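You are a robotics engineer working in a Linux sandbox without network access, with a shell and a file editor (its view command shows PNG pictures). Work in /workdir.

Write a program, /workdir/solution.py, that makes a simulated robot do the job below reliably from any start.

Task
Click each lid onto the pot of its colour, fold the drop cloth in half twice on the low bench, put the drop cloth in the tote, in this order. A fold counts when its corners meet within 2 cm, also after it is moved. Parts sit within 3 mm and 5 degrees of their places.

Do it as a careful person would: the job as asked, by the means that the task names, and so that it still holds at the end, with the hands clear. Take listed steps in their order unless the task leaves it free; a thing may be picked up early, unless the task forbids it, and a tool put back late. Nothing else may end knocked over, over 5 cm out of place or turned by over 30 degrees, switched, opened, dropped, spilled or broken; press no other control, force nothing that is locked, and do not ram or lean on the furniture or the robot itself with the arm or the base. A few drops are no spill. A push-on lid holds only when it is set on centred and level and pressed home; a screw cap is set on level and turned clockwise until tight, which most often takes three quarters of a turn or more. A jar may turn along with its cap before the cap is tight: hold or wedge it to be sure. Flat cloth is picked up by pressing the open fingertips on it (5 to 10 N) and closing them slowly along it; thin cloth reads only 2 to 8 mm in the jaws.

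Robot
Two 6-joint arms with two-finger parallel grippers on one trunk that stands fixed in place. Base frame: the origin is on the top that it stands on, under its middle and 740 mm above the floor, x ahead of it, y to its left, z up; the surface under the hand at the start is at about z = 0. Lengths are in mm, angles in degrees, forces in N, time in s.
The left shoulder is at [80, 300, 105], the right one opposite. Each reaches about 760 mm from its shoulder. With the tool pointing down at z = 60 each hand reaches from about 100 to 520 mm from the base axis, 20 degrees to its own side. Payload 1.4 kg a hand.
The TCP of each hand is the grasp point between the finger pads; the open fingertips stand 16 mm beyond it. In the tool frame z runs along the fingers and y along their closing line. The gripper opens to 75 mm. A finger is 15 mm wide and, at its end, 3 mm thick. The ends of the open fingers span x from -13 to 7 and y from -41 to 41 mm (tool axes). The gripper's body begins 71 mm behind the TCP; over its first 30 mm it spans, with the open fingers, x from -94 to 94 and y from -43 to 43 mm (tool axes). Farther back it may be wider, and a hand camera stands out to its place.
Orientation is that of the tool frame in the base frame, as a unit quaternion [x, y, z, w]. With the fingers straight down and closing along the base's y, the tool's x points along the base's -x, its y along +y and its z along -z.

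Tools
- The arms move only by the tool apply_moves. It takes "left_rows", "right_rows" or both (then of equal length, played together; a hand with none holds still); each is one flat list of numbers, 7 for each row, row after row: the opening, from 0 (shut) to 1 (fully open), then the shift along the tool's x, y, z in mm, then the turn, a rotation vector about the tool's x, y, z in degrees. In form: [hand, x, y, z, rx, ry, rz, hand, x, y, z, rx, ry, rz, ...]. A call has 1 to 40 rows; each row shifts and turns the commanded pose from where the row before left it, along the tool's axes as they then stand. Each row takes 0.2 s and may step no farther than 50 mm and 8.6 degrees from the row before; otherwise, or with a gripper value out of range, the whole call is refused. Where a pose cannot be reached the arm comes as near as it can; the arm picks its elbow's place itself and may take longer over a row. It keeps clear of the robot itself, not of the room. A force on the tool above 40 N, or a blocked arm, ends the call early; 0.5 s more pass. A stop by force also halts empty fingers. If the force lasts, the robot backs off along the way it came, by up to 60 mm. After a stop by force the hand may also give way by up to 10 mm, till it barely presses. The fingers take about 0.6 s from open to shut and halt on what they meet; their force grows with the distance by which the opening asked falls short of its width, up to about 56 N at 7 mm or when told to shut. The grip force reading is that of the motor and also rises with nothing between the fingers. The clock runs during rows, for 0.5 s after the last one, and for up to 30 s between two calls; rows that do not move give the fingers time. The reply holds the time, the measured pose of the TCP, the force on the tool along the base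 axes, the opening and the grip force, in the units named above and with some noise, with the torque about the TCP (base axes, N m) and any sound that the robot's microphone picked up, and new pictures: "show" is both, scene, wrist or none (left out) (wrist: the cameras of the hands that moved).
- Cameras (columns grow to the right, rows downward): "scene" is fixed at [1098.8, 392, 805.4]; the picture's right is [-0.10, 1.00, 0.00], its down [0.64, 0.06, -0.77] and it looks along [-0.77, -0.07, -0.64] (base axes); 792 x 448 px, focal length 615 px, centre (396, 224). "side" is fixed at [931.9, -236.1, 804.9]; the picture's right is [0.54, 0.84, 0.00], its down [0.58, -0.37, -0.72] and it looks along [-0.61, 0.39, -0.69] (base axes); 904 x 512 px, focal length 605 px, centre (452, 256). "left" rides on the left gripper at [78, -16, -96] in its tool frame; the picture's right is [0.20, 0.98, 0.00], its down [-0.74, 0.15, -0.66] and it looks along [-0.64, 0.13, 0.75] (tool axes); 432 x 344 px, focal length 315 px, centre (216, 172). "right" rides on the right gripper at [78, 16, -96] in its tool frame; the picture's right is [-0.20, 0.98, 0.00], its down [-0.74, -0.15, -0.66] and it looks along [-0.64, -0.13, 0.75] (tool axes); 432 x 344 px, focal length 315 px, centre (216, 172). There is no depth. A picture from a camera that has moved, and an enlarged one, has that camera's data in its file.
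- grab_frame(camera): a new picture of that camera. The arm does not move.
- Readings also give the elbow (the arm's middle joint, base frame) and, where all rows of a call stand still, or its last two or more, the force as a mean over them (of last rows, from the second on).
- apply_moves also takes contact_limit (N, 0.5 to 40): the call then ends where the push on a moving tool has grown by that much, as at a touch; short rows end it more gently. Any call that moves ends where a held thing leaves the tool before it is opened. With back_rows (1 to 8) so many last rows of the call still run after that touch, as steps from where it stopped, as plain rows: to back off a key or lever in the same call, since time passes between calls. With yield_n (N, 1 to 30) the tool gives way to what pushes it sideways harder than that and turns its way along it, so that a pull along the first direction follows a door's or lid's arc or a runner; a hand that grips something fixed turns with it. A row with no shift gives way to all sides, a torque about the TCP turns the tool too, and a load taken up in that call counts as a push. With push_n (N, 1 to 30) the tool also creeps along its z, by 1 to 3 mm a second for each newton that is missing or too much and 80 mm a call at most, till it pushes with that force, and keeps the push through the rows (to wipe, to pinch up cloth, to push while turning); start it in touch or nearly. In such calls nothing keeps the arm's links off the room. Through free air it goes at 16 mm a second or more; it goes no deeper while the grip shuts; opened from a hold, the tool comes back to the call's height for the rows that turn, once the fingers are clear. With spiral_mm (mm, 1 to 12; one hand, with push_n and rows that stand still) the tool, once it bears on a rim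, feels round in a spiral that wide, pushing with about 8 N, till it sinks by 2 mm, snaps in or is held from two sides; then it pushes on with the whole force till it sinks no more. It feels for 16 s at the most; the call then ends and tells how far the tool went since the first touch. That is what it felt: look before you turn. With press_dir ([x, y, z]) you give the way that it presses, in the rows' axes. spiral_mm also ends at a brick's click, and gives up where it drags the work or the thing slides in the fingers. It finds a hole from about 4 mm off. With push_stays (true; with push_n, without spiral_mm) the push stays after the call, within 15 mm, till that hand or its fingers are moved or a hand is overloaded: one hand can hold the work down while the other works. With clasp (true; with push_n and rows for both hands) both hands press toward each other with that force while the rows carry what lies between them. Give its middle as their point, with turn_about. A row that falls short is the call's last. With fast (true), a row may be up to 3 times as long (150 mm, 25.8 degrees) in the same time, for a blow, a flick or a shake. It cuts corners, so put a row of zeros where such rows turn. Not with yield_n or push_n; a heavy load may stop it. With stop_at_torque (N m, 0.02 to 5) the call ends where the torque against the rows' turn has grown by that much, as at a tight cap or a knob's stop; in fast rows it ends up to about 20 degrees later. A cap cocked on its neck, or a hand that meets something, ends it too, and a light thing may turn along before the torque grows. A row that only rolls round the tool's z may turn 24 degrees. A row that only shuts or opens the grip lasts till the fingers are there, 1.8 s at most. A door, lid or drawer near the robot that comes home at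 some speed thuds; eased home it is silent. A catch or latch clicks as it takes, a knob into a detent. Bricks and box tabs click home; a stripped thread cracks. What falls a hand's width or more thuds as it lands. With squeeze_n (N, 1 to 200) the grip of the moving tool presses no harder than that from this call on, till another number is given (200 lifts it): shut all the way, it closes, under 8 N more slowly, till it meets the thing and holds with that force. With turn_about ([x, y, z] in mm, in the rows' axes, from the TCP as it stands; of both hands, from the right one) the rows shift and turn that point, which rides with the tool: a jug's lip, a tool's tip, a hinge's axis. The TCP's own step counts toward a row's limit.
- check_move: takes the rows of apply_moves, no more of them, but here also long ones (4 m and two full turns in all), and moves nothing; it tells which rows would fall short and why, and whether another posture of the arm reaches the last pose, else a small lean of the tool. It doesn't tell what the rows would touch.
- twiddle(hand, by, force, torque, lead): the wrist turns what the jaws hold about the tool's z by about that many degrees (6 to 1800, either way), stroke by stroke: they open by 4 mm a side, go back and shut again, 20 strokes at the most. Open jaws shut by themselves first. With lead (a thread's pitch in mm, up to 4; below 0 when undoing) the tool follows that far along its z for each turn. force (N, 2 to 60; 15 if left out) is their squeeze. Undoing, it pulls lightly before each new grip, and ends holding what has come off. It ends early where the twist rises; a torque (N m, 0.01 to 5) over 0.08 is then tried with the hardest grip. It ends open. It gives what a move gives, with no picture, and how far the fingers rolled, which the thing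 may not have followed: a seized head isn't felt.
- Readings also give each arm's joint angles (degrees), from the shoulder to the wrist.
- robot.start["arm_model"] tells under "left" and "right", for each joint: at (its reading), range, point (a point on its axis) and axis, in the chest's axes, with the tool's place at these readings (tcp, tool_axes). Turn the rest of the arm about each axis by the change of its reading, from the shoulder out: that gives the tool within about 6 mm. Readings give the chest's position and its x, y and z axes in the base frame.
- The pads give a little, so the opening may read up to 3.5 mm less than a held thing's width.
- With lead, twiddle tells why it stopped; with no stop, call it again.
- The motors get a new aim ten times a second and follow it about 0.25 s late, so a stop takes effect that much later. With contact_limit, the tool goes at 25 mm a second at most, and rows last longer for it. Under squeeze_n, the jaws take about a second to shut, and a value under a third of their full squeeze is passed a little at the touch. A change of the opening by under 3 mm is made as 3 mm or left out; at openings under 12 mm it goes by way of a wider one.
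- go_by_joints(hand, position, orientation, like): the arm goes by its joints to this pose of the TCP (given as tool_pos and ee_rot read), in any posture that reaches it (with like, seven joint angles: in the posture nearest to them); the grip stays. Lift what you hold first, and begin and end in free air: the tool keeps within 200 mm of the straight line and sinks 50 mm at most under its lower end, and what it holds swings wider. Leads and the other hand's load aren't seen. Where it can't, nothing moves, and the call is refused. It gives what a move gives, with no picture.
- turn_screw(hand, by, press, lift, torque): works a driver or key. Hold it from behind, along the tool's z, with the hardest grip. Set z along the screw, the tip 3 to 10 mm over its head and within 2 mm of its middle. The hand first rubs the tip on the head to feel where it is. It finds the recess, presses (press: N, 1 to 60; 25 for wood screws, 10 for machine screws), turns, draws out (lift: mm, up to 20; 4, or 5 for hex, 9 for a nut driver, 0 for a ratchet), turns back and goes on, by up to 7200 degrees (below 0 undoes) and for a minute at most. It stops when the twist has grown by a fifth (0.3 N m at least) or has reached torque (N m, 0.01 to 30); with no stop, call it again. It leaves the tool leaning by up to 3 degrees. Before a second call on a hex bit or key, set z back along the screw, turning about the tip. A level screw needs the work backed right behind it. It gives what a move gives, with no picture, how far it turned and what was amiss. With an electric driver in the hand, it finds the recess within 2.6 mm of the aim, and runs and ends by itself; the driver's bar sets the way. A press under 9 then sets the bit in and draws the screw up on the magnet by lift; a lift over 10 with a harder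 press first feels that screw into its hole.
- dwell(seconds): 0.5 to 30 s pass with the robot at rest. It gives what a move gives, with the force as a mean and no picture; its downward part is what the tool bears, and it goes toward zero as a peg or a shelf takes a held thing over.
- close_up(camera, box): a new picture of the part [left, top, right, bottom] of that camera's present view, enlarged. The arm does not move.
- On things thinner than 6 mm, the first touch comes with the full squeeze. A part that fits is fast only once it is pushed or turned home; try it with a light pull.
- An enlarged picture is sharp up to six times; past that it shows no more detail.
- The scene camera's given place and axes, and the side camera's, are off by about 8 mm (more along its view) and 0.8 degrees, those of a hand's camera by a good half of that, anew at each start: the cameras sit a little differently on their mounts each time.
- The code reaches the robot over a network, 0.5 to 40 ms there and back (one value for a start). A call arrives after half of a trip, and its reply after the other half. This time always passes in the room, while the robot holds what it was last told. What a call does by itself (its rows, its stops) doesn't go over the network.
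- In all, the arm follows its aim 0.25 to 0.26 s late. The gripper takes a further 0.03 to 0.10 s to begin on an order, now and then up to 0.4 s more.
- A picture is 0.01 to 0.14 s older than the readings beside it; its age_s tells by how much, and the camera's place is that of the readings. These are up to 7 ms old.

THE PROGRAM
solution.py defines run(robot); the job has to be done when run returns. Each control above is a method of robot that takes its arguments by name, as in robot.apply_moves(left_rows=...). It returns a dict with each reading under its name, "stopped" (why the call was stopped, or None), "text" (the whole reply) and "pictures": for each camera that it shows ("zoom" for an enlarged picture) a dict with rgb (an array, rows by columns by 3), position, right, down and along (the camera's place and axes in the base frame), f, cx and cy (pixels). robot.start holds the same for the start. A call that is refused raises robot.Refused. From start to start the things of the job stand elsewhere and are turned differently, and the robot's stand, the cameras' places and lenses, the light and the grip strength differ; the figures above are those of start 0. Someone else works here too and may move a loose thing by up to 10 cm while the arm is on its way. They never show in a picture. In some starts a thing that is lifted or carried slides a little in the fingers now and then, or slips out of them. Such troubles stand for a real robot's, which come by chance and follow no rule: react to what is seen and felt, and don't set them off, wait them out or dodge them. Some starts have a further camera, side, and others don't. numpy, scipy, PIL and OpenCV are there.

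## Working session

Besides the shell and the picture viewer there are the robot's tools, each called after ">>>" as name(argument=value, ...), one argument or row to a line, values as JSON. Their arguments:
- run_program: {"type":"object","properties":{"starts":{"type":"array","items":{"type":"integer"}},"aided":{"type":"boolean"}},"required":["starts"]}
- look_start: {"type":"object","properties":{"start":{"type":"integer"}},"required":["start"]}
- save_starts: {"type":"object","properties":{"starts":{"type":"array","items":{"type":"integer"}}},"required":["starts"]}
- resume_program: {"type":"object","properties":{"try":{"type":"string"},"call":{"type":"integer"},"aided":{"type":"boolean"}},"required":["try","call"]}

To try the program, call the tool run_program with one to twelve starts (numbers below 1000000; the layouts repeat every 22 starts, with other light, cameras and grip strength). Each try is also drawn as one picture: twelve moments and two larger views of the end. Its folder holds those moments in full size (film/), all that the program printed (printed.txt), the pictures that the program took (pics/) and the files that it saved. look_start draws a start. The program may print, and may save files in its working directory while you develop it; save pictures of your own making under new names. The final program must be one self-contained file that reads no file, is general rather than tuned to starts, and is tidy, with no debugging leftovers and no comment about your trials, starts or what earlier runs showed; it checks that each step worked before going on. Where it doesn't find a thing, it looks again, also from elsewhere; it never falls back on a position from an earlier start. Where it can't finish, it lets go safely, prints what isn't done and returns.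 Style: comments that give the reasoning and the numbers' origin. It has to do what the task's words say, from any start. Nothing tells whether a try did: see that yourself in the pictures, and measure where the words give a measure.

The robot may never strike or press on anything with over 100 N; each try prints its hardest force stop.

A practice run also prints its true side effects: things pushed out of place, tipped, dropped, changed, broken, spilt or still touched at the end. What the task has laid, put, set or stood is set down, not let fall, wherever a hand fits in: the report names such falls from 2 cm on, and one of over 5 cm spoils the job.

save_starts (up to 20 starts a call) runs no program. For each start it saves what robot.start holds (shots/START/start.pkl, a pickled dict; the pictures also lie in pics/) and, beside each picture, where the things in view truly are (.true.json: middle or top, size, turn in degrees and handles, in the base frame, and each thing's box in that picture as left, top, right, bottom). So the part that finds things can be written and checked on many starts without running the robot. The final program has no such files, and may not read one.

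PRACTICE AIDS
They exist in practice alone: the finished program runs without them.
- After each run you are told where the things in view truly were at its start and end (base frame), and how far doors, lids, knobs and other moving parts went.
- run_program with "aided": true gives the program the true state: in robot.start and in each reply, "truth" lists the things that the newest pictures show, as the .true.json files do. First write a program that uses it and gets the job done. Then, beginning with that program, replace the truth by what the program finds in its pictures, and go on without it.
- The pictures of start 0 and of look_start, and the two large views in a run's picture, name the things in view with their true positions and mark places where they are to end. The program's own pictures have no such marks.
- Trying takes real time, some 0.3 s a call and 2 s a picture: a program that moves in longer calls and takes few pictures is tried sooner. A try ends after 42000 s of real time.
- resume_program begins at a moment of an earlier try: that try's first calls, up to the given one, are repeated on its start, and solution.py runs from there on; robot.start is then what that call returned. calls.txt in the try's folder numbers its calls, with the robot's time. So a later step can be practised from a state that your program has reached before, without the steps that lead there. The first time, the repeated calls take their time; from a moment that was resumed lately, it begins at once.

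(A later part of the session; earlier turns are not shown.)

View /workdir/view/a.png

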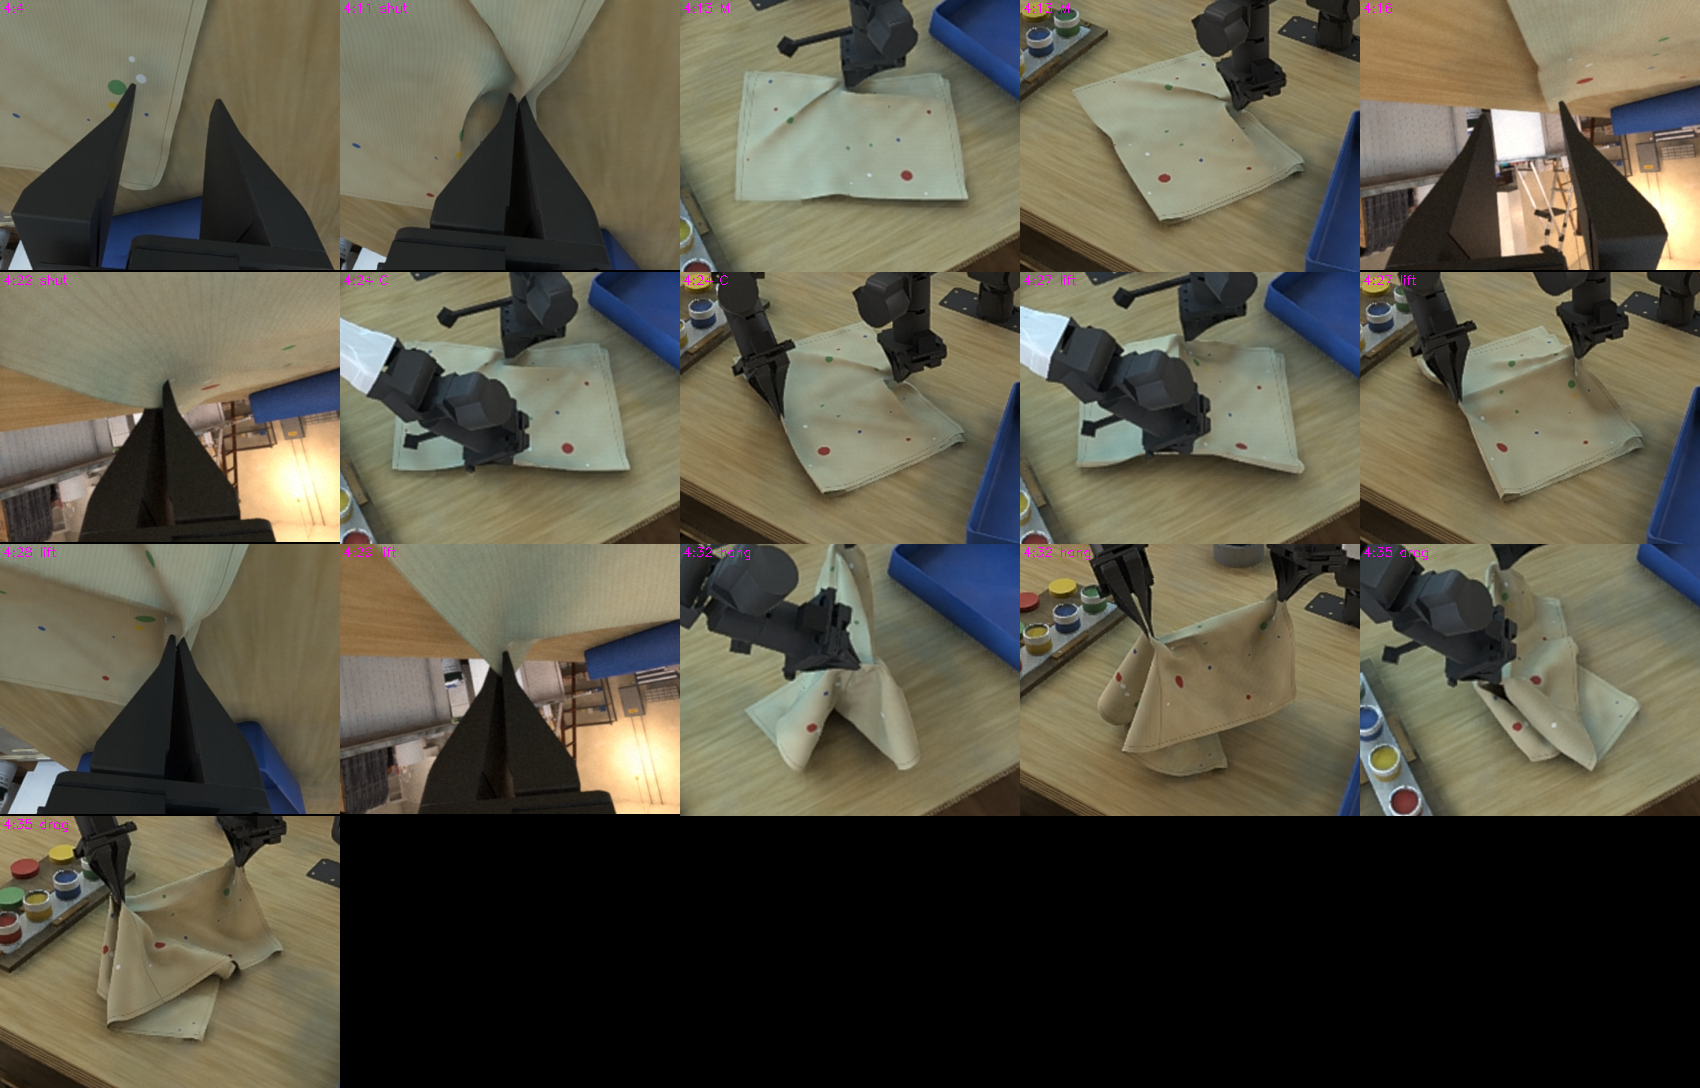

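```bash
cd /workdir && for r in runs/06[0-9]_start* runs/07[0-9]_start* runs/080_start*; do grep -HE "## (placed|folded|side|scooped|stowed|creep)|placed (left|right)|LAB" $r/notes.txt 2>/dev/null | sed -E "s/runs.//; s/notes.txt//; s/, /,/g; s/lower Corner.*//" | cut -c1-210; done | grep -v creep | head -120
```

```text
061_start4/:133: placed right [0.1 1.2 1.3] yaw off 3.26
061_start4/:135: placed left [-1.1 -1.2  1.1] yaw off 2.27
061_start4/:138: ## placed t=1055 [[399,391,11],[243,121,19],[220,108,3],[393,416,1]] sides [311  30 353  27] [('l',0,5,1.7,'r'),('r',1,10,1.4,'r')]
061_start4/:142: ## folded t=1058 [[391,415,8],[231,112,7],[221,108,3],[392,416,1]] sides [342  11 352   7] []
061_start4/:168: ## side 237 t=1097 [[387,398,8],[228,116,33],[234,112,16],[388,401,1]] sides [324  18 327   7] [('l',2,1,2.4,'r'),('r',2,219,1.7,'r')]
062_start4/:17: placed left [-0.8  0.6  0.6] yaw off 83.16 level -6.53
062_start4/:20: placed right [0.2 1.5 1.1] yaw off 99.59 level 25.24
062_start4/:23: ## placed t=1129 [[310,292,3],[307,270,36],[313,268,18],[311,295,1]] sides [39 19 31  3] [('l',2,6,2.4,'r'),('r',2,203,1.4,'r')]
062_start4/:30: ## folded t=1135 [[310,292,3],[302,299,13],[312,284,15],[311,295,1]] sides [14 18 17  3] []
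063_start4/:12: ## scooped t=1153 [[304,283,16],[296,293,26],[310,268,30],[301,292,1]] sides [16 28 38 17] [('l',3,15,4.4,'r')]
063_start4/:35: ## stowed t=1174 [[262,668,15],[240,649,5],[264,642,48],[415,478,2]] sides [ 30  49 227 244] []
065_start4/:20: LAB (1,2) (40,15,0,7,11,0) o 1.40 [[12 4 6] [2 2 2]] [[-1 0 -1] [-15 -2 -2]] [[-14 11 -6] [-87 -6 -55]] [[-13 10 -5] [-172 -9 -5]] [[-4 7 26] [-172 -9 7]]
065_start4/:41: LAB (0,3) (34,9,0,7,11,0) o 0.00 [[7 -7 8] [5 -5 0]] [[1 0 1] [-13 4 1]] [[-87 18 -57] [-82 23 -60]] [[-168 34 -6] [-163 39 -9]] [[-168 34 4] [-163 39 1]]
069_start4/:13: ## scooped t=1155 [[310,291,3],[302,299,14],[312,283,15],[311,294,1]] sides [15 18 17  3] [('l',2,266,2.0,'r')]
071_start4/:14: placed left [-0.   0.4 -0.3] yaw off 0.79 inset [24.  -1.9  0. ] 
071_start4/:16: ## placed t=1157 [[322,286,3],[314,293,12],[324,277,15],[323,288,1]] sides [13 19 17  3] [('l',2,248,2.7,'r')]
071_start4/:31: placed left [ 0.6  0.5 -1.1] yaw off -0.24 inset [24.  -0.5  0. ] 
071_start4/:33: ## placed t=1178 [[329,277,3],[321,285,12],[330,269,15],[330,280,1]] sides [14 18 17  3] [('l',2,245,2.7,'r')]
071_start4/:48: placed left [ 1.7 -0.1 -0. ] yaw off -0.00 inset [24.   0.5  0. ] 
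071_start4/:50: ## placed t=1199 [[334,271,3],[326,278,11],[334,262,15],[335,273,1]] sides [13 18 17  3] [('l',2,247,3.1,'r')]
071_start4/:67: placed left [ 1.3 -0.4 -0.7] yaw off -0.35 inset [24.  -1.6  0. ] 
071_start4/:69: ## placed t=1222 [[340,261,3],[333,269,10],[339,253,15],[342,264,1]] sides [12 17 18  4] [('l',2,247,2.7,'r')]
071_start4/:84: placed left [ 1.5 -0.3  0.2] yaw off -0.34 inset [24.   0.7  0. ] 
071_start4/:86: ## placed t=1243 [[347,251,3],[340,258,11],[346,243,15],[348,253,1]] sides [12 16 17  3] [('l',2,246,3.4,'r')]
072_start4/:18: ## scooped t=1159 [[313,292,3],[307,298,13],[317,282,16],[314,295,1]] sides [13 19 20  3] [('l',2,184,2.7,'r')]
072_start4/:50: ## stowed t=1188 [[304,674,5],[293,666,14],[302,656,17],[302,664,5]] sides [16 13 14 10] []
073_start4/:23: ## scooped t=1166 [[242,273,4],[245,277,11],[249,262,15],[243,276,1]] sides [ 8 16 20  4] [('l',2,180,2.4,'r')]
073_start4/:49: ## stowed t=1192 [[290,634,5],[290,640,7],[290,626,16],[288,613,5]] sides [ 6 16 17 21] []
075_start4/:26: ## scooped t=1177 [[292,141,3],[288,130,12],[301,143,15],[289,141,1]] sides [14 18 18  3] [('l',2,227,4.1,'r')]
079_start2/:956: placed left [ 0.9 -0.1 -0.5] yaw off -5.39 inset [24.   0.3  0. ] 
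079_start2/:957: placed right [-0.5  0.8  0.4] yaw off -4.17 inset [24.  1.  0.] 
079_start2/:959: ## placed t=1733 [[233,-76,1],[461,-353,1],[459,-325,11],[277,-67,29]] sides [358  29 316  52] [('l',3,26,1.7,'F'),('r',2,9,1.4,'F')]
079_start2/:963: ## folded t=1737 [[233,-76,1],[461,-353,1],[456,-338,9],[247,-69,23]] sides [358  17 340  27] []
079_start2/:981: placed right [0.6 0.8 0.1] yaw off 0.86 inset [24. -4.  0.] 
079_start2/:983: ## placed t=1772 [[254,-77,16],[447,-349,1],[441,-334,8],[254,-68,33]] sides [333  17 326  19] [('r',0,13,2.0,'r')]
079_start2/:998: placed right [-0.3 -0.   0.3] yaw off 0.30 inset [24.  0.  0.] 
079_start2/:1000: ## placed t=1798 [[214,-75,1],[442,-346,1],[436,-331,9],[243,-70,31]] sides [354  18 325  42] [('r',3,23,1.7,'r')]
079_start2/:1014: placed right [ 0.7 -1.   0.6] yaw off -0.03 inset [24.  -4.1  0. ] 
079_start2/:1016: ## placed t=1823 [[204,-73,8],[429,-342,1],[423,-328,9],[234,-67,29]] sides [350  17 322  37] [('r',3,26,1.7,'r')]
079_start2/:1032: placed right [0.4 0.4 0.6] yaw off 0.04 inset [24.  -2.9  0. ] 
079_start2/:1034: ## placed t=1849 [[221,-75,12],[416,-339,1],[410,-324,9],[220,-65,28]] sides [328  18 321  18] [('r',0,7,2.0,'r')]
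079_start2/:1049: placed right [1.  0.6 1.3] yaw off -0.14 inset [24.  -3.1  0. ] 
079_start2/:1051: ## placed t=1872 [[208,-77,19],[402,-333,1],[397,-321,8],[209,-71,25]] sides [321  14 313   8] [('r',0,12,2.4,'r')]
080_start16/:323: placed left [-0.7 -0.4  0.9] yaw off -11.27 inset [24.  -2.7  0. ] 
080_start16/:326: placed right [1.1 3.7 0.5] yaw off -5.45 inset [24.  -0.4  0. ] 
080_start16/:328: ## placed t=544 [[251,47,21],[377,325,26],[354,344,1],[231,25,1]] sides [305  38 341  35] [('l',1,22,1.6,'F'),('r',0,15,1.8,'F')]
080_start16/:332: ## folded t=547 [[233,23,21],[347,343,14],[352,347,1],[226,23,1]] sides [339  14 347  21] []
080_start16/:350: placed left [ 0.1  0.4 -1.9] yaw off -0.06 inset [24.   0.4  0. ] 
080_start16/:352: ## placed t=576 [[245,20,22],[330,332,11],[337,337,1],[242,30,3]] sides [323  13 321  21] [('l',3,5,2.1,'r')]
080_start16/:387: ## side 251 t=623 [[252,27,58],[332,323,11],[338,328,1],[253,31,28]] sides [310  12 310  30] [('l',3,23,2.8,'r'),('r',3,203,1.6,'r')]
080_start16/:409: placed left [ 1.4 -0.9  0.2] yaw off 72.00 level -1.61
080_start16/:412: placed right [-0.4  0.1  1.4] yaw off 89.31 level 12.55
080_start16/:414: ## placed t=651 [[250,144,44],[266,163,4],[273,171,1],[251,142,11]] sides [47 11 37 33] [('l',3,29,2.8,'r'),('r',2,181,1.4,'r')]
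080_start16/:421: ## folded t=656 [[240,185,1],[270,167,4],[277,173,1],[253,138,34]] sides [35  9 53 58] []
080_start16/:440: ## scooped t=682 [[248,189,1],[276,170,1],[287,176,1],[257,143,34]] sides [33 12 55 57] [('l',2,186,3.0,'r')]
080_start16/:475: ## stowed t=710 [[369,533,55],[361,582,10],[364,595,5],[428,499,24]] sides [ 67  14 116  74] []
080_start8/:277: placed left [ 0.8 -0.8  0.6] yaw off -3.20 inset [24.   0.4  0. ] 
080_start8/:279: placed right [ 0.6 -0.8  0.6] yaw off 0.12 inset [24.   4.1  0. ] 
080_start8/:281: ## placed t=456 [[254,-65,22],[353,-358,18],[346,-377,1],[234,-44,1]] sides [309  26 351  35] [('l',0,15,1.6,'F'),('r',1,9,1.3,'F')]
080_start8/:285: ## folded t=459 [[234,-53,12],[340,-370,11],[343,-376,3],[233,-44,1]] sides [334  10 349  14] []
```

```bash
cd /workdir/dev && python3 ks.py '080_start[18]*' '(16:(32[6-9]|33[0-9])|8:(28[0-9])) ' 4
```

```text
13
```

View /workdir/view/a.png

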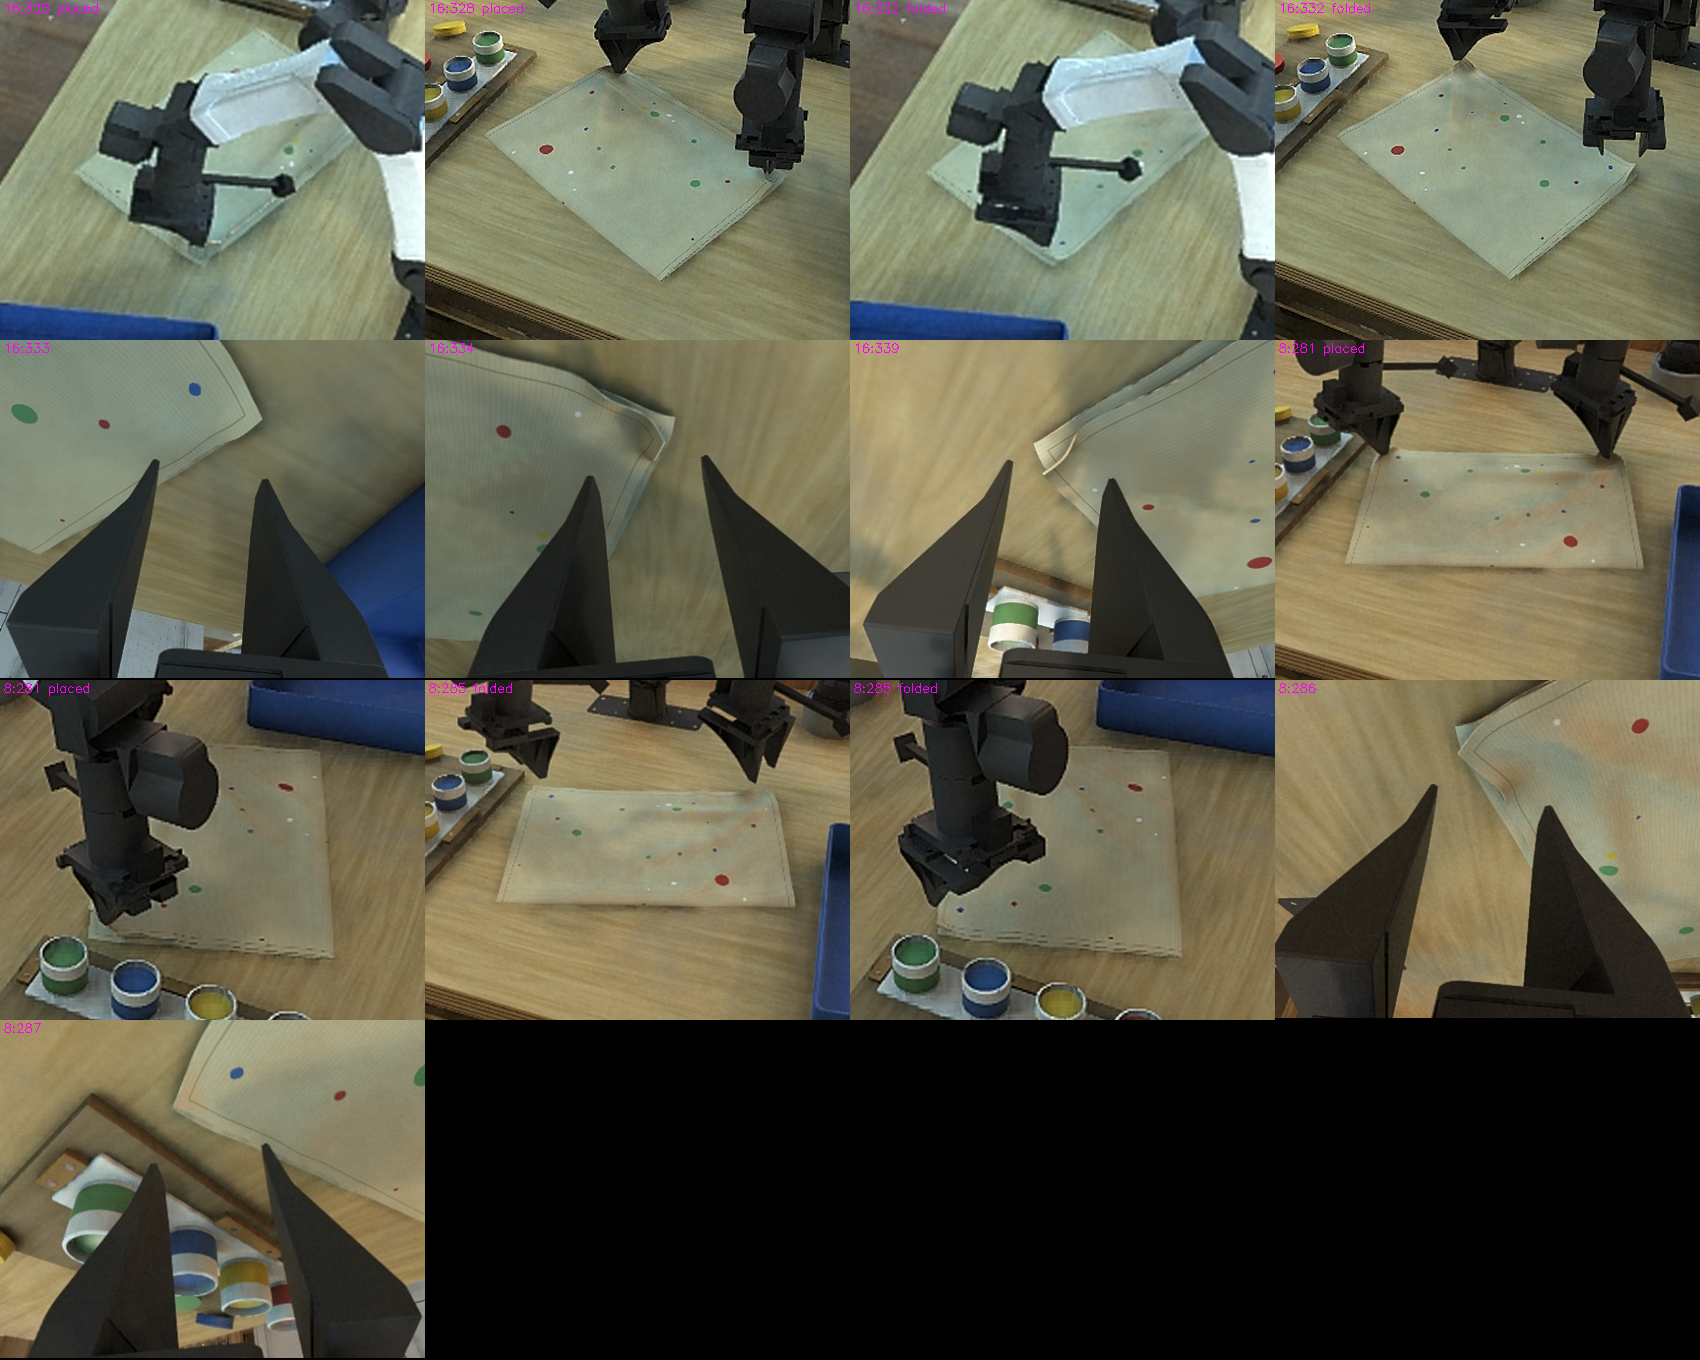

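```bash
cd /workdir && grep -H "LAB" runs/0*/notes.txt | sed -E "s/runs.//; s/notes.txt//; s/, /,/g" | cut -c1-250; cat exp/lab_pinch.py exp/lab_sweep.py exp/lab_cross.py exp/lab_flip.py
```

```text
048_start4/:52: LAB c0 inset 18 ahead 0 drop 4 flat 1 o 2.4 moved [ 0.3  2.7 -2. ] shut/up/rel [-16.8   3.4   4.9] [-17.4   2.4   5.2] [-18.  -16.7   1. ]
048_start4/:70: LAB c0 inset 18 ahead 12 drop 4 flat 1 o 3.1 moved [ 9.   2.4 -0.9] shut/up/rel [-21.    6.2  11.9] [-20.1   4.5   9.7] [ -5.3 -29.3   1. ]
048_start4/:89: LAB c0 inset 26 ahead 0 drop 4 flat 0 o 3.1 moved [ 0.1  6.  -1. ] shut/up/rel [-12.    0.1  21.9] [-11.6   0.2  20.7] [-22.3 -24.7   1. ]
048_start4/:107: LAB c0 inset 26 ahead 14 drop 4 flat 0 o 2.7 moved [ 4.3 -1.9 -2.3] shut/up/rel [-42.    2.6  18.3] [-41.4   1.1  14.8] [-36.4  -8.6   1. ]
048_start4/:125: LAB c0 inset 18 ahead 0 drop 14 flat 0 o 2.7 moved [ 0.5  2.2 -2.3] shut/up/rel [-17.5   3.1  13.1] [-15.4   2.2  11.9] [-15.9   6.9   1. ]
048_start4/:143: LAB c0 inset 26 ahead 0 drop 14 flat 0 o 2.7 moved [-1.5 -1.  -2.6] shut/up/rel [-23.9   3.2  11.5] [-24.4   2.8  11.5] [-25.1  12.7   3. ]
048_start4/:160: LAB c0 inset 18 ahead 12 drop 14 flat 0 o 2.7 moved [ 4.8 -1.  -2.8] shut/up/rel [-21.5   4.3  12.7] [-17.6   2.9  11.9] [-19.9   8.5   5. ]
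048_start4/:176: LAB c0 inset 26 ahead 14 drop 14 flat 0 o 2.7 moved [ 2.  -1.9 -2.9] shut/up/rel [-24.5   4.7  12.9] [-21.    1.9  11.8] [-24.7   8.5   1. ]
059_start4/:19: LAB (0,3) [32,8,4,0,8] o 2.40 [[0,0,0],[11,2,2]] [[4,1,7],[4,-1,9]] [[2,0,6],[1,-2,7]] [[-11,-1,2],[-9,-6,1]]
059_start4/:38: LAB (1,2) [45,8,4,0,8] o 2.00 [[0,0,1],[-2,16,12]] [[1,-2,5],[-15,9,22]] [[1,-1,5],[-11,16,22]] [[-5,0,18],[-5,21,28]]
059_start4/:56: LAB (0,3) [32,8,8,14,8] o 1.70 [[0,0,0],[0,-3,0]] [[-1,0,0],[-1,-2,2]] [[-38,4,-49],[2,-3,1]] [[-2,0,0],[4,-4,2]]
059_start4/:74: LAB (0,3) [45,8,4,20,10] o 2.70 [[0,0,0],[6,-4,2]] [[1,3,1],[1,0,3]] [[1,2,0],[1,-1,3]] [[4,3,13],[4,-7,5]]
059_start4/:91: LAB (1,2) [32,8,8,14,8] o 2.00 [[0,0,18],[-1,21,27]] [[-3,0,17],[-16,9,15]] [[-1,2,17],[-7,16,27]] [[-12,6,13],[-8,15,19]]
065_start4/:20: LAB (1,2) (40,15,0,7,11,0) o 1.40 [[12 4 6] [2 2 2]] [[-1 0 -1] [-15 -2 -2]] [[-14 11 -6] [-87 -6 -55]] [[-13 10 -5] [-172 -9 -5]] [[-4 7 26] [-172 -9 7]]
065_start4/:41: LAB (0,3) (34,9,0,7,11,0) o 0.00 [[7 -7 8] [5 -5 0]] [[1 0 1] [-13 4 1]] [[-87 18 -57] [-82 23 -60]] [[-168 34 -6] [-163 39 -9]] [[-168 34 4] [-163 39 1]]
def V(*a): return np.array(a,float)
def truth_corners(m): return np.array([t for t in m.robot.truth if t['name']=='drop cloth'][0]['own_corners'])
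def see(m,text):
    if not m.robot.truth: return note('##',text,'t=%.0f'%m.reply['clock'])
    t=[]
    for s in m.fixed_shots():
        keep(m,s,text);t=[t for t in m.robot.truth if t['name']=='drop cloth'] or t
    if not t: note('##',text,'not in view');return
    c=np.array(t[0]['own_corners'])
    note('##',text,'t=%.0f'%m.reply['clock'],c.astype(int).tolist(),'sides',norm(c-np.roll(c,-1,0)).astype(int),[(a.name[0],int(norm(c-a.tip).argmin()),int(norm(c-a.tip).min()),a.opening,'F' if a.hold.fit else 'N' if a.hold.neat else 'r') for a in m.arms if a.hold])
def main(robot):
    m=load(robot,'044_start4',Folder,'short');m.take(robot.start)
    for a in m.arms: a.low[2]=-57*DEG
    far,near=m.far,m.near
    frame=m.plan_fold(SHORT, m.span_of(SHORT), LONG, m.strain_at_side)
    lower=m.double_over(frame,SHORT,LONG)
    frame=m.frame_of({a:c.place for a,c in lower.items()})
    m.carry_edge(frame,346,305,[(90,50),(130,13)],speed=80,rest=2)
    see(m,'held')
    m.let_go(m.arms,45)
    for a in m.arms: keep(m,m.hand_shot(a),'rel')
    see(m,'released')
    m.carry({a:[at_height(a.tip,110)] for a in m.arms})
    m.among(m.drapes(50),lambda:m.park(frame(0)[None],[far]))
    m.lower=lower;save(m,'lab')
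    arm=near
    for inset,ahead,drop in [(18,0,4),(18,12,4),(26,0,4),(26,14,4),(18,0,14),(26,0,14),(18,12,14),(26,14,14)]:
      for k,c0 in ((1,lower[far]),(0,lower[near])):
        try:
            c=Corner(truth_corners(m)[k],c0.inward)
            tool,chart=m.approach(arm,c,inset,spread=30)
            cs=[x for x in chart.corners(c.place,30,c.inward,32*DEG) if x.flat]
            true=truth_corners(m)[k]
            if cs: c=cs[0];off=c.place-at_height(true,1)
            else: off=np.zeros(3)
            R=turn(2,c.inward);place=c.place+inset*along(c.inward);out=[]
            def rec(tag,ref=None):
                keep(m,m.hand_shot(arm),'%d/%d/%d/%d %s'%(k,inset,ahead,drop,tag));out.append((truth_corners(m)[k]+off-(arm.tip if ref is None else ref))@R)
            m.squeeze_on(arm,place,tool,ahead=ahead*along(c.inward));moved=(arm.tip-place)@R;o=arm.opening
            rec('shut')
            m.carry({arm:[place+20*along(c.inward)+60*UP]});rec('up')
            back=c0.place+inset*along(c0.inward)+drop*UP
            m.carry({arm:[back+12*UP,back+2*UP]},speed=60,rest=1);m.settle(arm,back,2,3)
            tip=arm.tip;m.let_go([arm],45);rec('rel',at_height(tip,0))
            note('LAB c%d inset %d ahead %d drop %d flat %d o %.1f moved'%(k,inset,ahead,drop,bool(cs),o),moved,'shut/up/rel',*out)
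        except Trouble as t: note('TROUBLE',t)
def snap(m,p,yaw,tag):
    m.set_jaws({m.near:JAW})
    s=m.look_at(m.near,p,yaw,m.drapes(45),220)
    if s: keep(m,s,tag)
    return s
def sweep(m,corner,z,back=75,past=15,opening=0):
    a=m.near;w=along(corner.inward)
    p0,p1=corner.place+back*w,corner.place-past*w
    best=min((m.strain_at_bench(a,corner.place+30*w,corner.inward+k*np.pi/2,spread=15,opening=10) for k in KS),key=lambda r:r[0][0])
    tool=best[1][0];note('sweep',corner,yaw_of(tool)/DEG,best[0])
    m.set_jaws({a:opening},2)
    m.among(m.drapes(35),lambda:m.travel(a,a.for_tip(at_height(p0,50),tool)))
    a.wish=tool
    m.carry({a:[at_height(p0,z+1)]},speed=50,rest=1);m.settle(a,at_height(p0,z),1.5,3)
    keep(m,m.hand_shot(a),'before')
    m.carry({a:[at_height((p0+p1)/2,z)]},speed=50);note('mid',a.tip,m.reply['left_force']);keep(m,m.hand_shot(a),'mid')
    m.carry({a:[at_height(p1,z)]},speed=50);note('end',a.tip,m.reply['left_force'])
    m.carry({a:[at_height(p1-10*w,70)]})
def main(robot):
    m=load(robot,'052_start4',Folder,'twice');m.take(robot.start);side=m.side
    for p,inward in ((side(212,10),side.yaw+135*DEG),(side(215,243),side.yaw-135*DEG)):
        s=snap(m,p,heading(p-m.near.base),'look')
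        c=m.chart(s,p,90,.75).stack(Corner(p,inward),30) or Corner(p,inward)
        sweep(m,c,Z)
        snap(m,p,heading(p-m.near.base),'after')
    m.among(m.drapes(50),lambda:m.park(np.array([side(215,0),side(215,220),side(50,0),side(50,220)])))
    see(m,'swept');note([side.measure(p) for p in truth_corners(m)])
def cross(m,arm,corner,inner,outer,tilt,follow,force):
    w=along(corner.inward);opening=inner+outer;place=corner.place+(inner-outer)/2*w
    opts=[]
    for s in (-1,1):
        c,t=m.strain_at_bench(arm,place,corner.inward+s*np.pi/2,spread=0,opening=opening);opts.append((c[0],s,t[0]))
    c,s,tool=min(opts,key=lambda o:o[0])
    tool=from_rotvec(np.cross(w,UP)*tilt*DEG)@tool
    m.set_jaws({arm:opening},2)
    m.among(m.drapes(25),lambda:m.travel(arm,arm.for_tip(place+42*UP,tool)))
    m.straight(arm,place+8*UP-tool@TIP,tool,speed=50,rest=1);m.settle(arm,place+7*UP,2,3)
    m.dip(arm,arm.tip[2]-place[2]);rest=arm.aim;m.bear(arm,-force*UP,rest)
    note('pressed',arm.tip-place,m.reply[arm.name+'_force'],'level',np.arcsin(arm.pose[1][2,1])/DEG,'s',s);keep(m,m.hand_shot(arm),'pressed')
    J=arm.jacobian(arm.q,arm.tip);step=np.r_[np.linalg.solve(J[:,:3],follow*w),0,0,0]
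    t=np.clip(np.arange(1,9)/5,0,1)[:,None];stir=np.outer(np.arange(8)%2,np.eye(6)[5])*0.3*DEG
    m.send({arm:arm.aim+stir+t*step},{arm:np.zeros(8)},squeeze_n=50)
    m.bear(arm,0*UP,rest+step,2);arm.wish=tool
    note('shut',(arm.tip-place)@turn(2,corner.inward),arm.opening,arm.squeeze)
def main(robot):
    m=load(robot,'049_start4',Folder,'once');m.take(robot.start)
    lower=m.lower;far,near=m.far,m.near;arm=near
    m.among(m.drapes(50),lambda:m.park(lower[far].place[None],[far]))
    for ks,c0,*p in [((0,3),lower[near],32,8,4,0,8),((1,2),lower[far],45,8,4,0,8),((0,3),lower[near],32,8,8,14,8),((0,3),lower[near],45,8,4,20,10),((1,2),lower[far],32,8,8,14,8)]:
        try:
            keep(m,m.hand_shot(arm),'x') if 0 else None
            see(m,'next');t=truth_corners(m)[list(ks)];c=Corner(t[0],c0.inward);R=turn(2,c.inward);out=[(t-c.place)@R]
            def rec(tag):
                keep(m,m.hand_shot(arm),'%s %s'%(p,tag));out.append((truth_corners(m)[list(ks)]-arm.tip)@R)
            cross(m,arm,c,*p);rec('shut');o=arm.opening;start=arm.tip
            if o>0.4:
                m.carry({arm:[start+15*along(c.inward)+50*UP]});rec('up')
                m.carry({arm:[at_height(start,20),at_height(start,7)]},speed=60,rest=1)
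            m.let_go([arm],60);keep(m,m.hand_shot(arm),'rel');out.append((truth_corners(m)[list(ks)]-c.place)@R)
            note('LAB',ks,p,'o',o,*[str(x.round().astype(int).tolist()) for x in out])
        except Trouble as t: note('TROUBLE',t)
def inspect(m,places):
    m.among(m.drapes(50),lambda:m.park(np.array(places),[m.far]))
    m.set_jaws({m.near:JAW})
    for p in places:
        s=m.look_at(m.near,p,heading(p-m.near.base),m.drapes(50),220)
        if s: keep(m,s,'look')
def scoop(m,arm,corner,inset,tool):
    place=corner.place+inset*along(corner.inward)
    m.set_jaws({arm:2*inset+20},2)
    m.among(m.drapes(25),lambda:m.travel(arm,arm.for_tip(place+42*UP,tool)))
    keep(m,m.hand_shot(arm),'above')
    m.pinch(arm,corner,tool,inset);keep(m,m.hand_shot(arm),'shut')
def main(robot):
    m=load(robot,'049_start4',Folder,'once');m.take(robot.start)
    lower=m.lower;far,near=m.far,m.near
    frame=m.frame_of({arm:c.place for arm,c in lower.items()})
    L=norm(lower[far].place-lower[near].place)
    m.among(m.drapes(50),lambda:m.park(frame(0)[None],[far]))
    side=m.side_of(frame);x=side(0,190)-side(0)
    pair=Corner(V(222,78,1),m.inward(near,side))
    scoop(m,near,pair,INSET,tool_axes(pair.inward,38*DEG))
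    bend=m.take_stack(far,Corner(side(0),m.inward(far,side)),INSET-2,fence=x)
    c=along(side.yaw);start={a:at_height(a.tip,0) for a in m.arms}
    def go(stops,short=0,**k): m.carry({a:[start[a]+(s-short*(a is far))*c+z*UP for s,z in stops] for a in (far,near)},**k)
    go([(0,50),(-30,175)],speed=100,wishes={near:tool_axes(50*DEG,10*DEG)});see(m,'dragged')
    t=truth_corners(m);target=t[t[:,2].argsort()[0]]
    end=(target-start[near])@c;fold=end-L/2;note('end',end)
    wishes={near:tool_axes(YAW*DEG,-40*DEG,-10*DEG),far:tool_axes(81*DEG,50*DEG)}
    go([(fold+10,L/2-35),(end-75,62)],short=SHORT_FAR,speed=100,wishes=wishes);see(m,'over')
    go([(end-SHORT_BY,HIGH)],short=SHORT_FAR,speed=60,rest=1);see(m,'placed')
    for a in m.arms: keep(m,m.hand_shot(a),'placed');note('tip',a.name,a.tip,side.measure(a.tip))
    m.set_jaws({a:45 for a in m.arms},2);m.wait(near,2);see(m,'opened')
    for a in m.arms: keep(m,m.hand_shot(a),'opened');a.hold=None
    m.carry({a:[a.tip+35*c+12*UP,at_height(a.tip+40*c,120)] for a in m.arms},speed=70)
    inspect(m,[side(end,220),side(end,10)])
    m.among(m.drapes(50),lambda:m.park(np.array([side(end,0),side(end,220),side(fold,0),side(fold,220)])))
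    see(m,'folded');note([side.measure(p) for p in truth_corners(m)])
    m.side=side;save(m,'twice')
```

```bash
cd /workdir/dev && python3 ks.py '080_start[18]*' '(16:(3[4-9][0-9]|4[01][0-9])|8:(29[0-9]|3[0-2][0-9])) .*H' 6; grep -E "stack|behind|pinch|shut|TROUBLE" ../runs/080_start16/notes.txt | awk -F: '$1>334 && $1<440' | cut -c1-170;  grep -E "stack|behind|pinch|shut|TROUBLE" ../runs/080_start8/notes.txt | awk -F: '$1>286 && $1<340' | cut -c1-170
```

```text
26
339: stack 0.64 Corner([218.4  16.7] in 19 angle 90 straight 0.00 hems [0. 0.]) expected [224.4  26.9   1. ]
339: pinch left Corner([218.4  16.7] in 19 angle 90 straight 0.00 hems [0. 0.]) yaw -67.31 lean 10.00
345: shut [3.3 1.5 3.8] 2.30 55.70
347: behind 312.0714 of 2077
357: stack 0.54 Corner([212.   40.9] in 9 angle 90 straight 0.00 hems [0. 0.]) expected [218.4  16.7   1. ]
360: stack 0.60 Corner([209.1  42.5] in 13 angle 90 straight 0.00 hems [0. 0.]) expected [212.   40.9   1. ]
360: pinch left Corner([209.1  42.5] in 13 angle 90 straight 0.00 hems [0. 0.]) yaw -81.12 lean 10.00
367: shut [ 3.6 -1.1  3.5] 2.80 56.20
369: behind 0.12368094 of 1581
373: stack 0.30 Corner([441.9 -40.4] in 127 angle 90 straight 0.00 hems [0. 0.]) expected [442.8 -62.6   1. ]
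376: stack 0.46 Corner([456.4  10.4] in 120 angle 90 straight 0.00 hems [0. 0.]) expected [442.8 -62.6   1. ]
379: stack 0.46 Corner([457.8   5.2] in 117 angle 90 straight 0.00 hems [0. 0.]) expected [456.4  10.4   1. ]
379: pinch right Corner([457.8   5.2] in 117 angle 90 straight 0.00 hems [0. 0.]) yaw 44.86 lean 25.00
385: shut [1.6 1.4 3.5] 1.60 55.60
393: stack 0.35 Corner([258.1 191.2] in 307 angle 90 straight 0.00 hems [0. 0.]) expected [237.3 230.4   1. ]
394: stack 0.04 Corner([520.1 153.9] in 230 angle 90 straight 0.00 hems [0. 0.]) expected [486.  193.1   1. ]
398: stack 0.44 Corner([229.4 187.3] in 320 angle 90 straight 0.00 hems [0. 0.]) expected [237.3 230.4   1. ]
399: stack 0.46 Corner([454.3 152.3] in 230 angle 90 straight 0.00 hems [0. 0.]) expected [486.  193.1   1. ]
403: stack 0.75 Corner([201.8 145.6] in 323 angle 90 straight 0.00 hems [0. 0.]) expected [205.5 189.6   1. ]
404: stack 0.89 Corner([498.6 121.2] in 216 angle 90 straight 0.00 hems [0. 0.]) expected [454.3 152.3   1. ]
428: stack 0.84 Corner([506.9 112.6] in 208 angle 90 straight 0.00 hems [0. 0.]) expected [498.6 121.2   1. ]
428: pinch left Corner([506.9 112.6] in 208 angle 90 straight 0.00 hems [0. 0.]) yaw 36.47 lean 15.00
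436: shut [-10.1  11.4  -1.7] 3.00 55.60
438: behind 0.0 of 396
292: stack 0.99 Corner([224.9 -41.2] in -25 angle 90 straight 0.00 hems [0. 0.]) expected [228.1 -49.2   1. ]
292: pinch right Corner([224.9 -41.2] in -25 angle 90 straight 0.00 hems [0. 0.]) yaw 64.51 lean 10.00
298: shut [ 1.7 -1.5  2.1] 2.50 55.00
300: behind 26.346987 of 1691
304: stack 0.30 Corner([450.3  15.1] in -129 angle 90 straight 0.00 hems [0. 0.]) expected [450.6  29.6   1. ]
307: stack 0.34 Corner([474.3 -66.5] in -132 angle 90 straight 0.00 hems [0. 0.]) expected [450.6  29.6   1. ]
310: stack 0.30 Corner([454.4   4.8] in -128 angle 90 straight 0.00 hems [0. 0.]) expected [450.6  29.6   1. ]
313: stack 0.36 Corner([469.5 -50.3] in -134 angle 90 straight 0.00 hems [0. 0.]) expected [450.6  29.6   1. ]
316: stack 0.29 Corner([455.3   3.7] in -128 angle 90 straight 0.00 hems [0. 0.]) expected [450.6  29.6   1. ]
319: stack 0.35 Corner([471.3 -58.3] in -134 angle 90 straight 0.00 hems [0. 0.]) expected [450.6  29.6   1. ]
322: stack 0.29 Corner([447.1  22.1] in -127 angle 90 straight 0.00 hems [0. 0.]) expected [450.6  29.6   1. ]
325: stack 0.37 Corner([452.3   5.1] in -135 angle 90 straight 0.00 hems [0. 0.]) expected [450.6  29.6   1. ]
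328: stack 0.30 Corner([454.5   2.6] in -127 angle 90 straight 0.00 hems [0. 0.]) expected [450.6  29.6   1. ]
331: stack 0.38 Corner([474.1 -61.9] in -134 angle 90 straight 0.00 hems [0. 0.]) expected [450.6  29.6   1. ]
331: TROUBLE a corner of the cloth is not to be had
```

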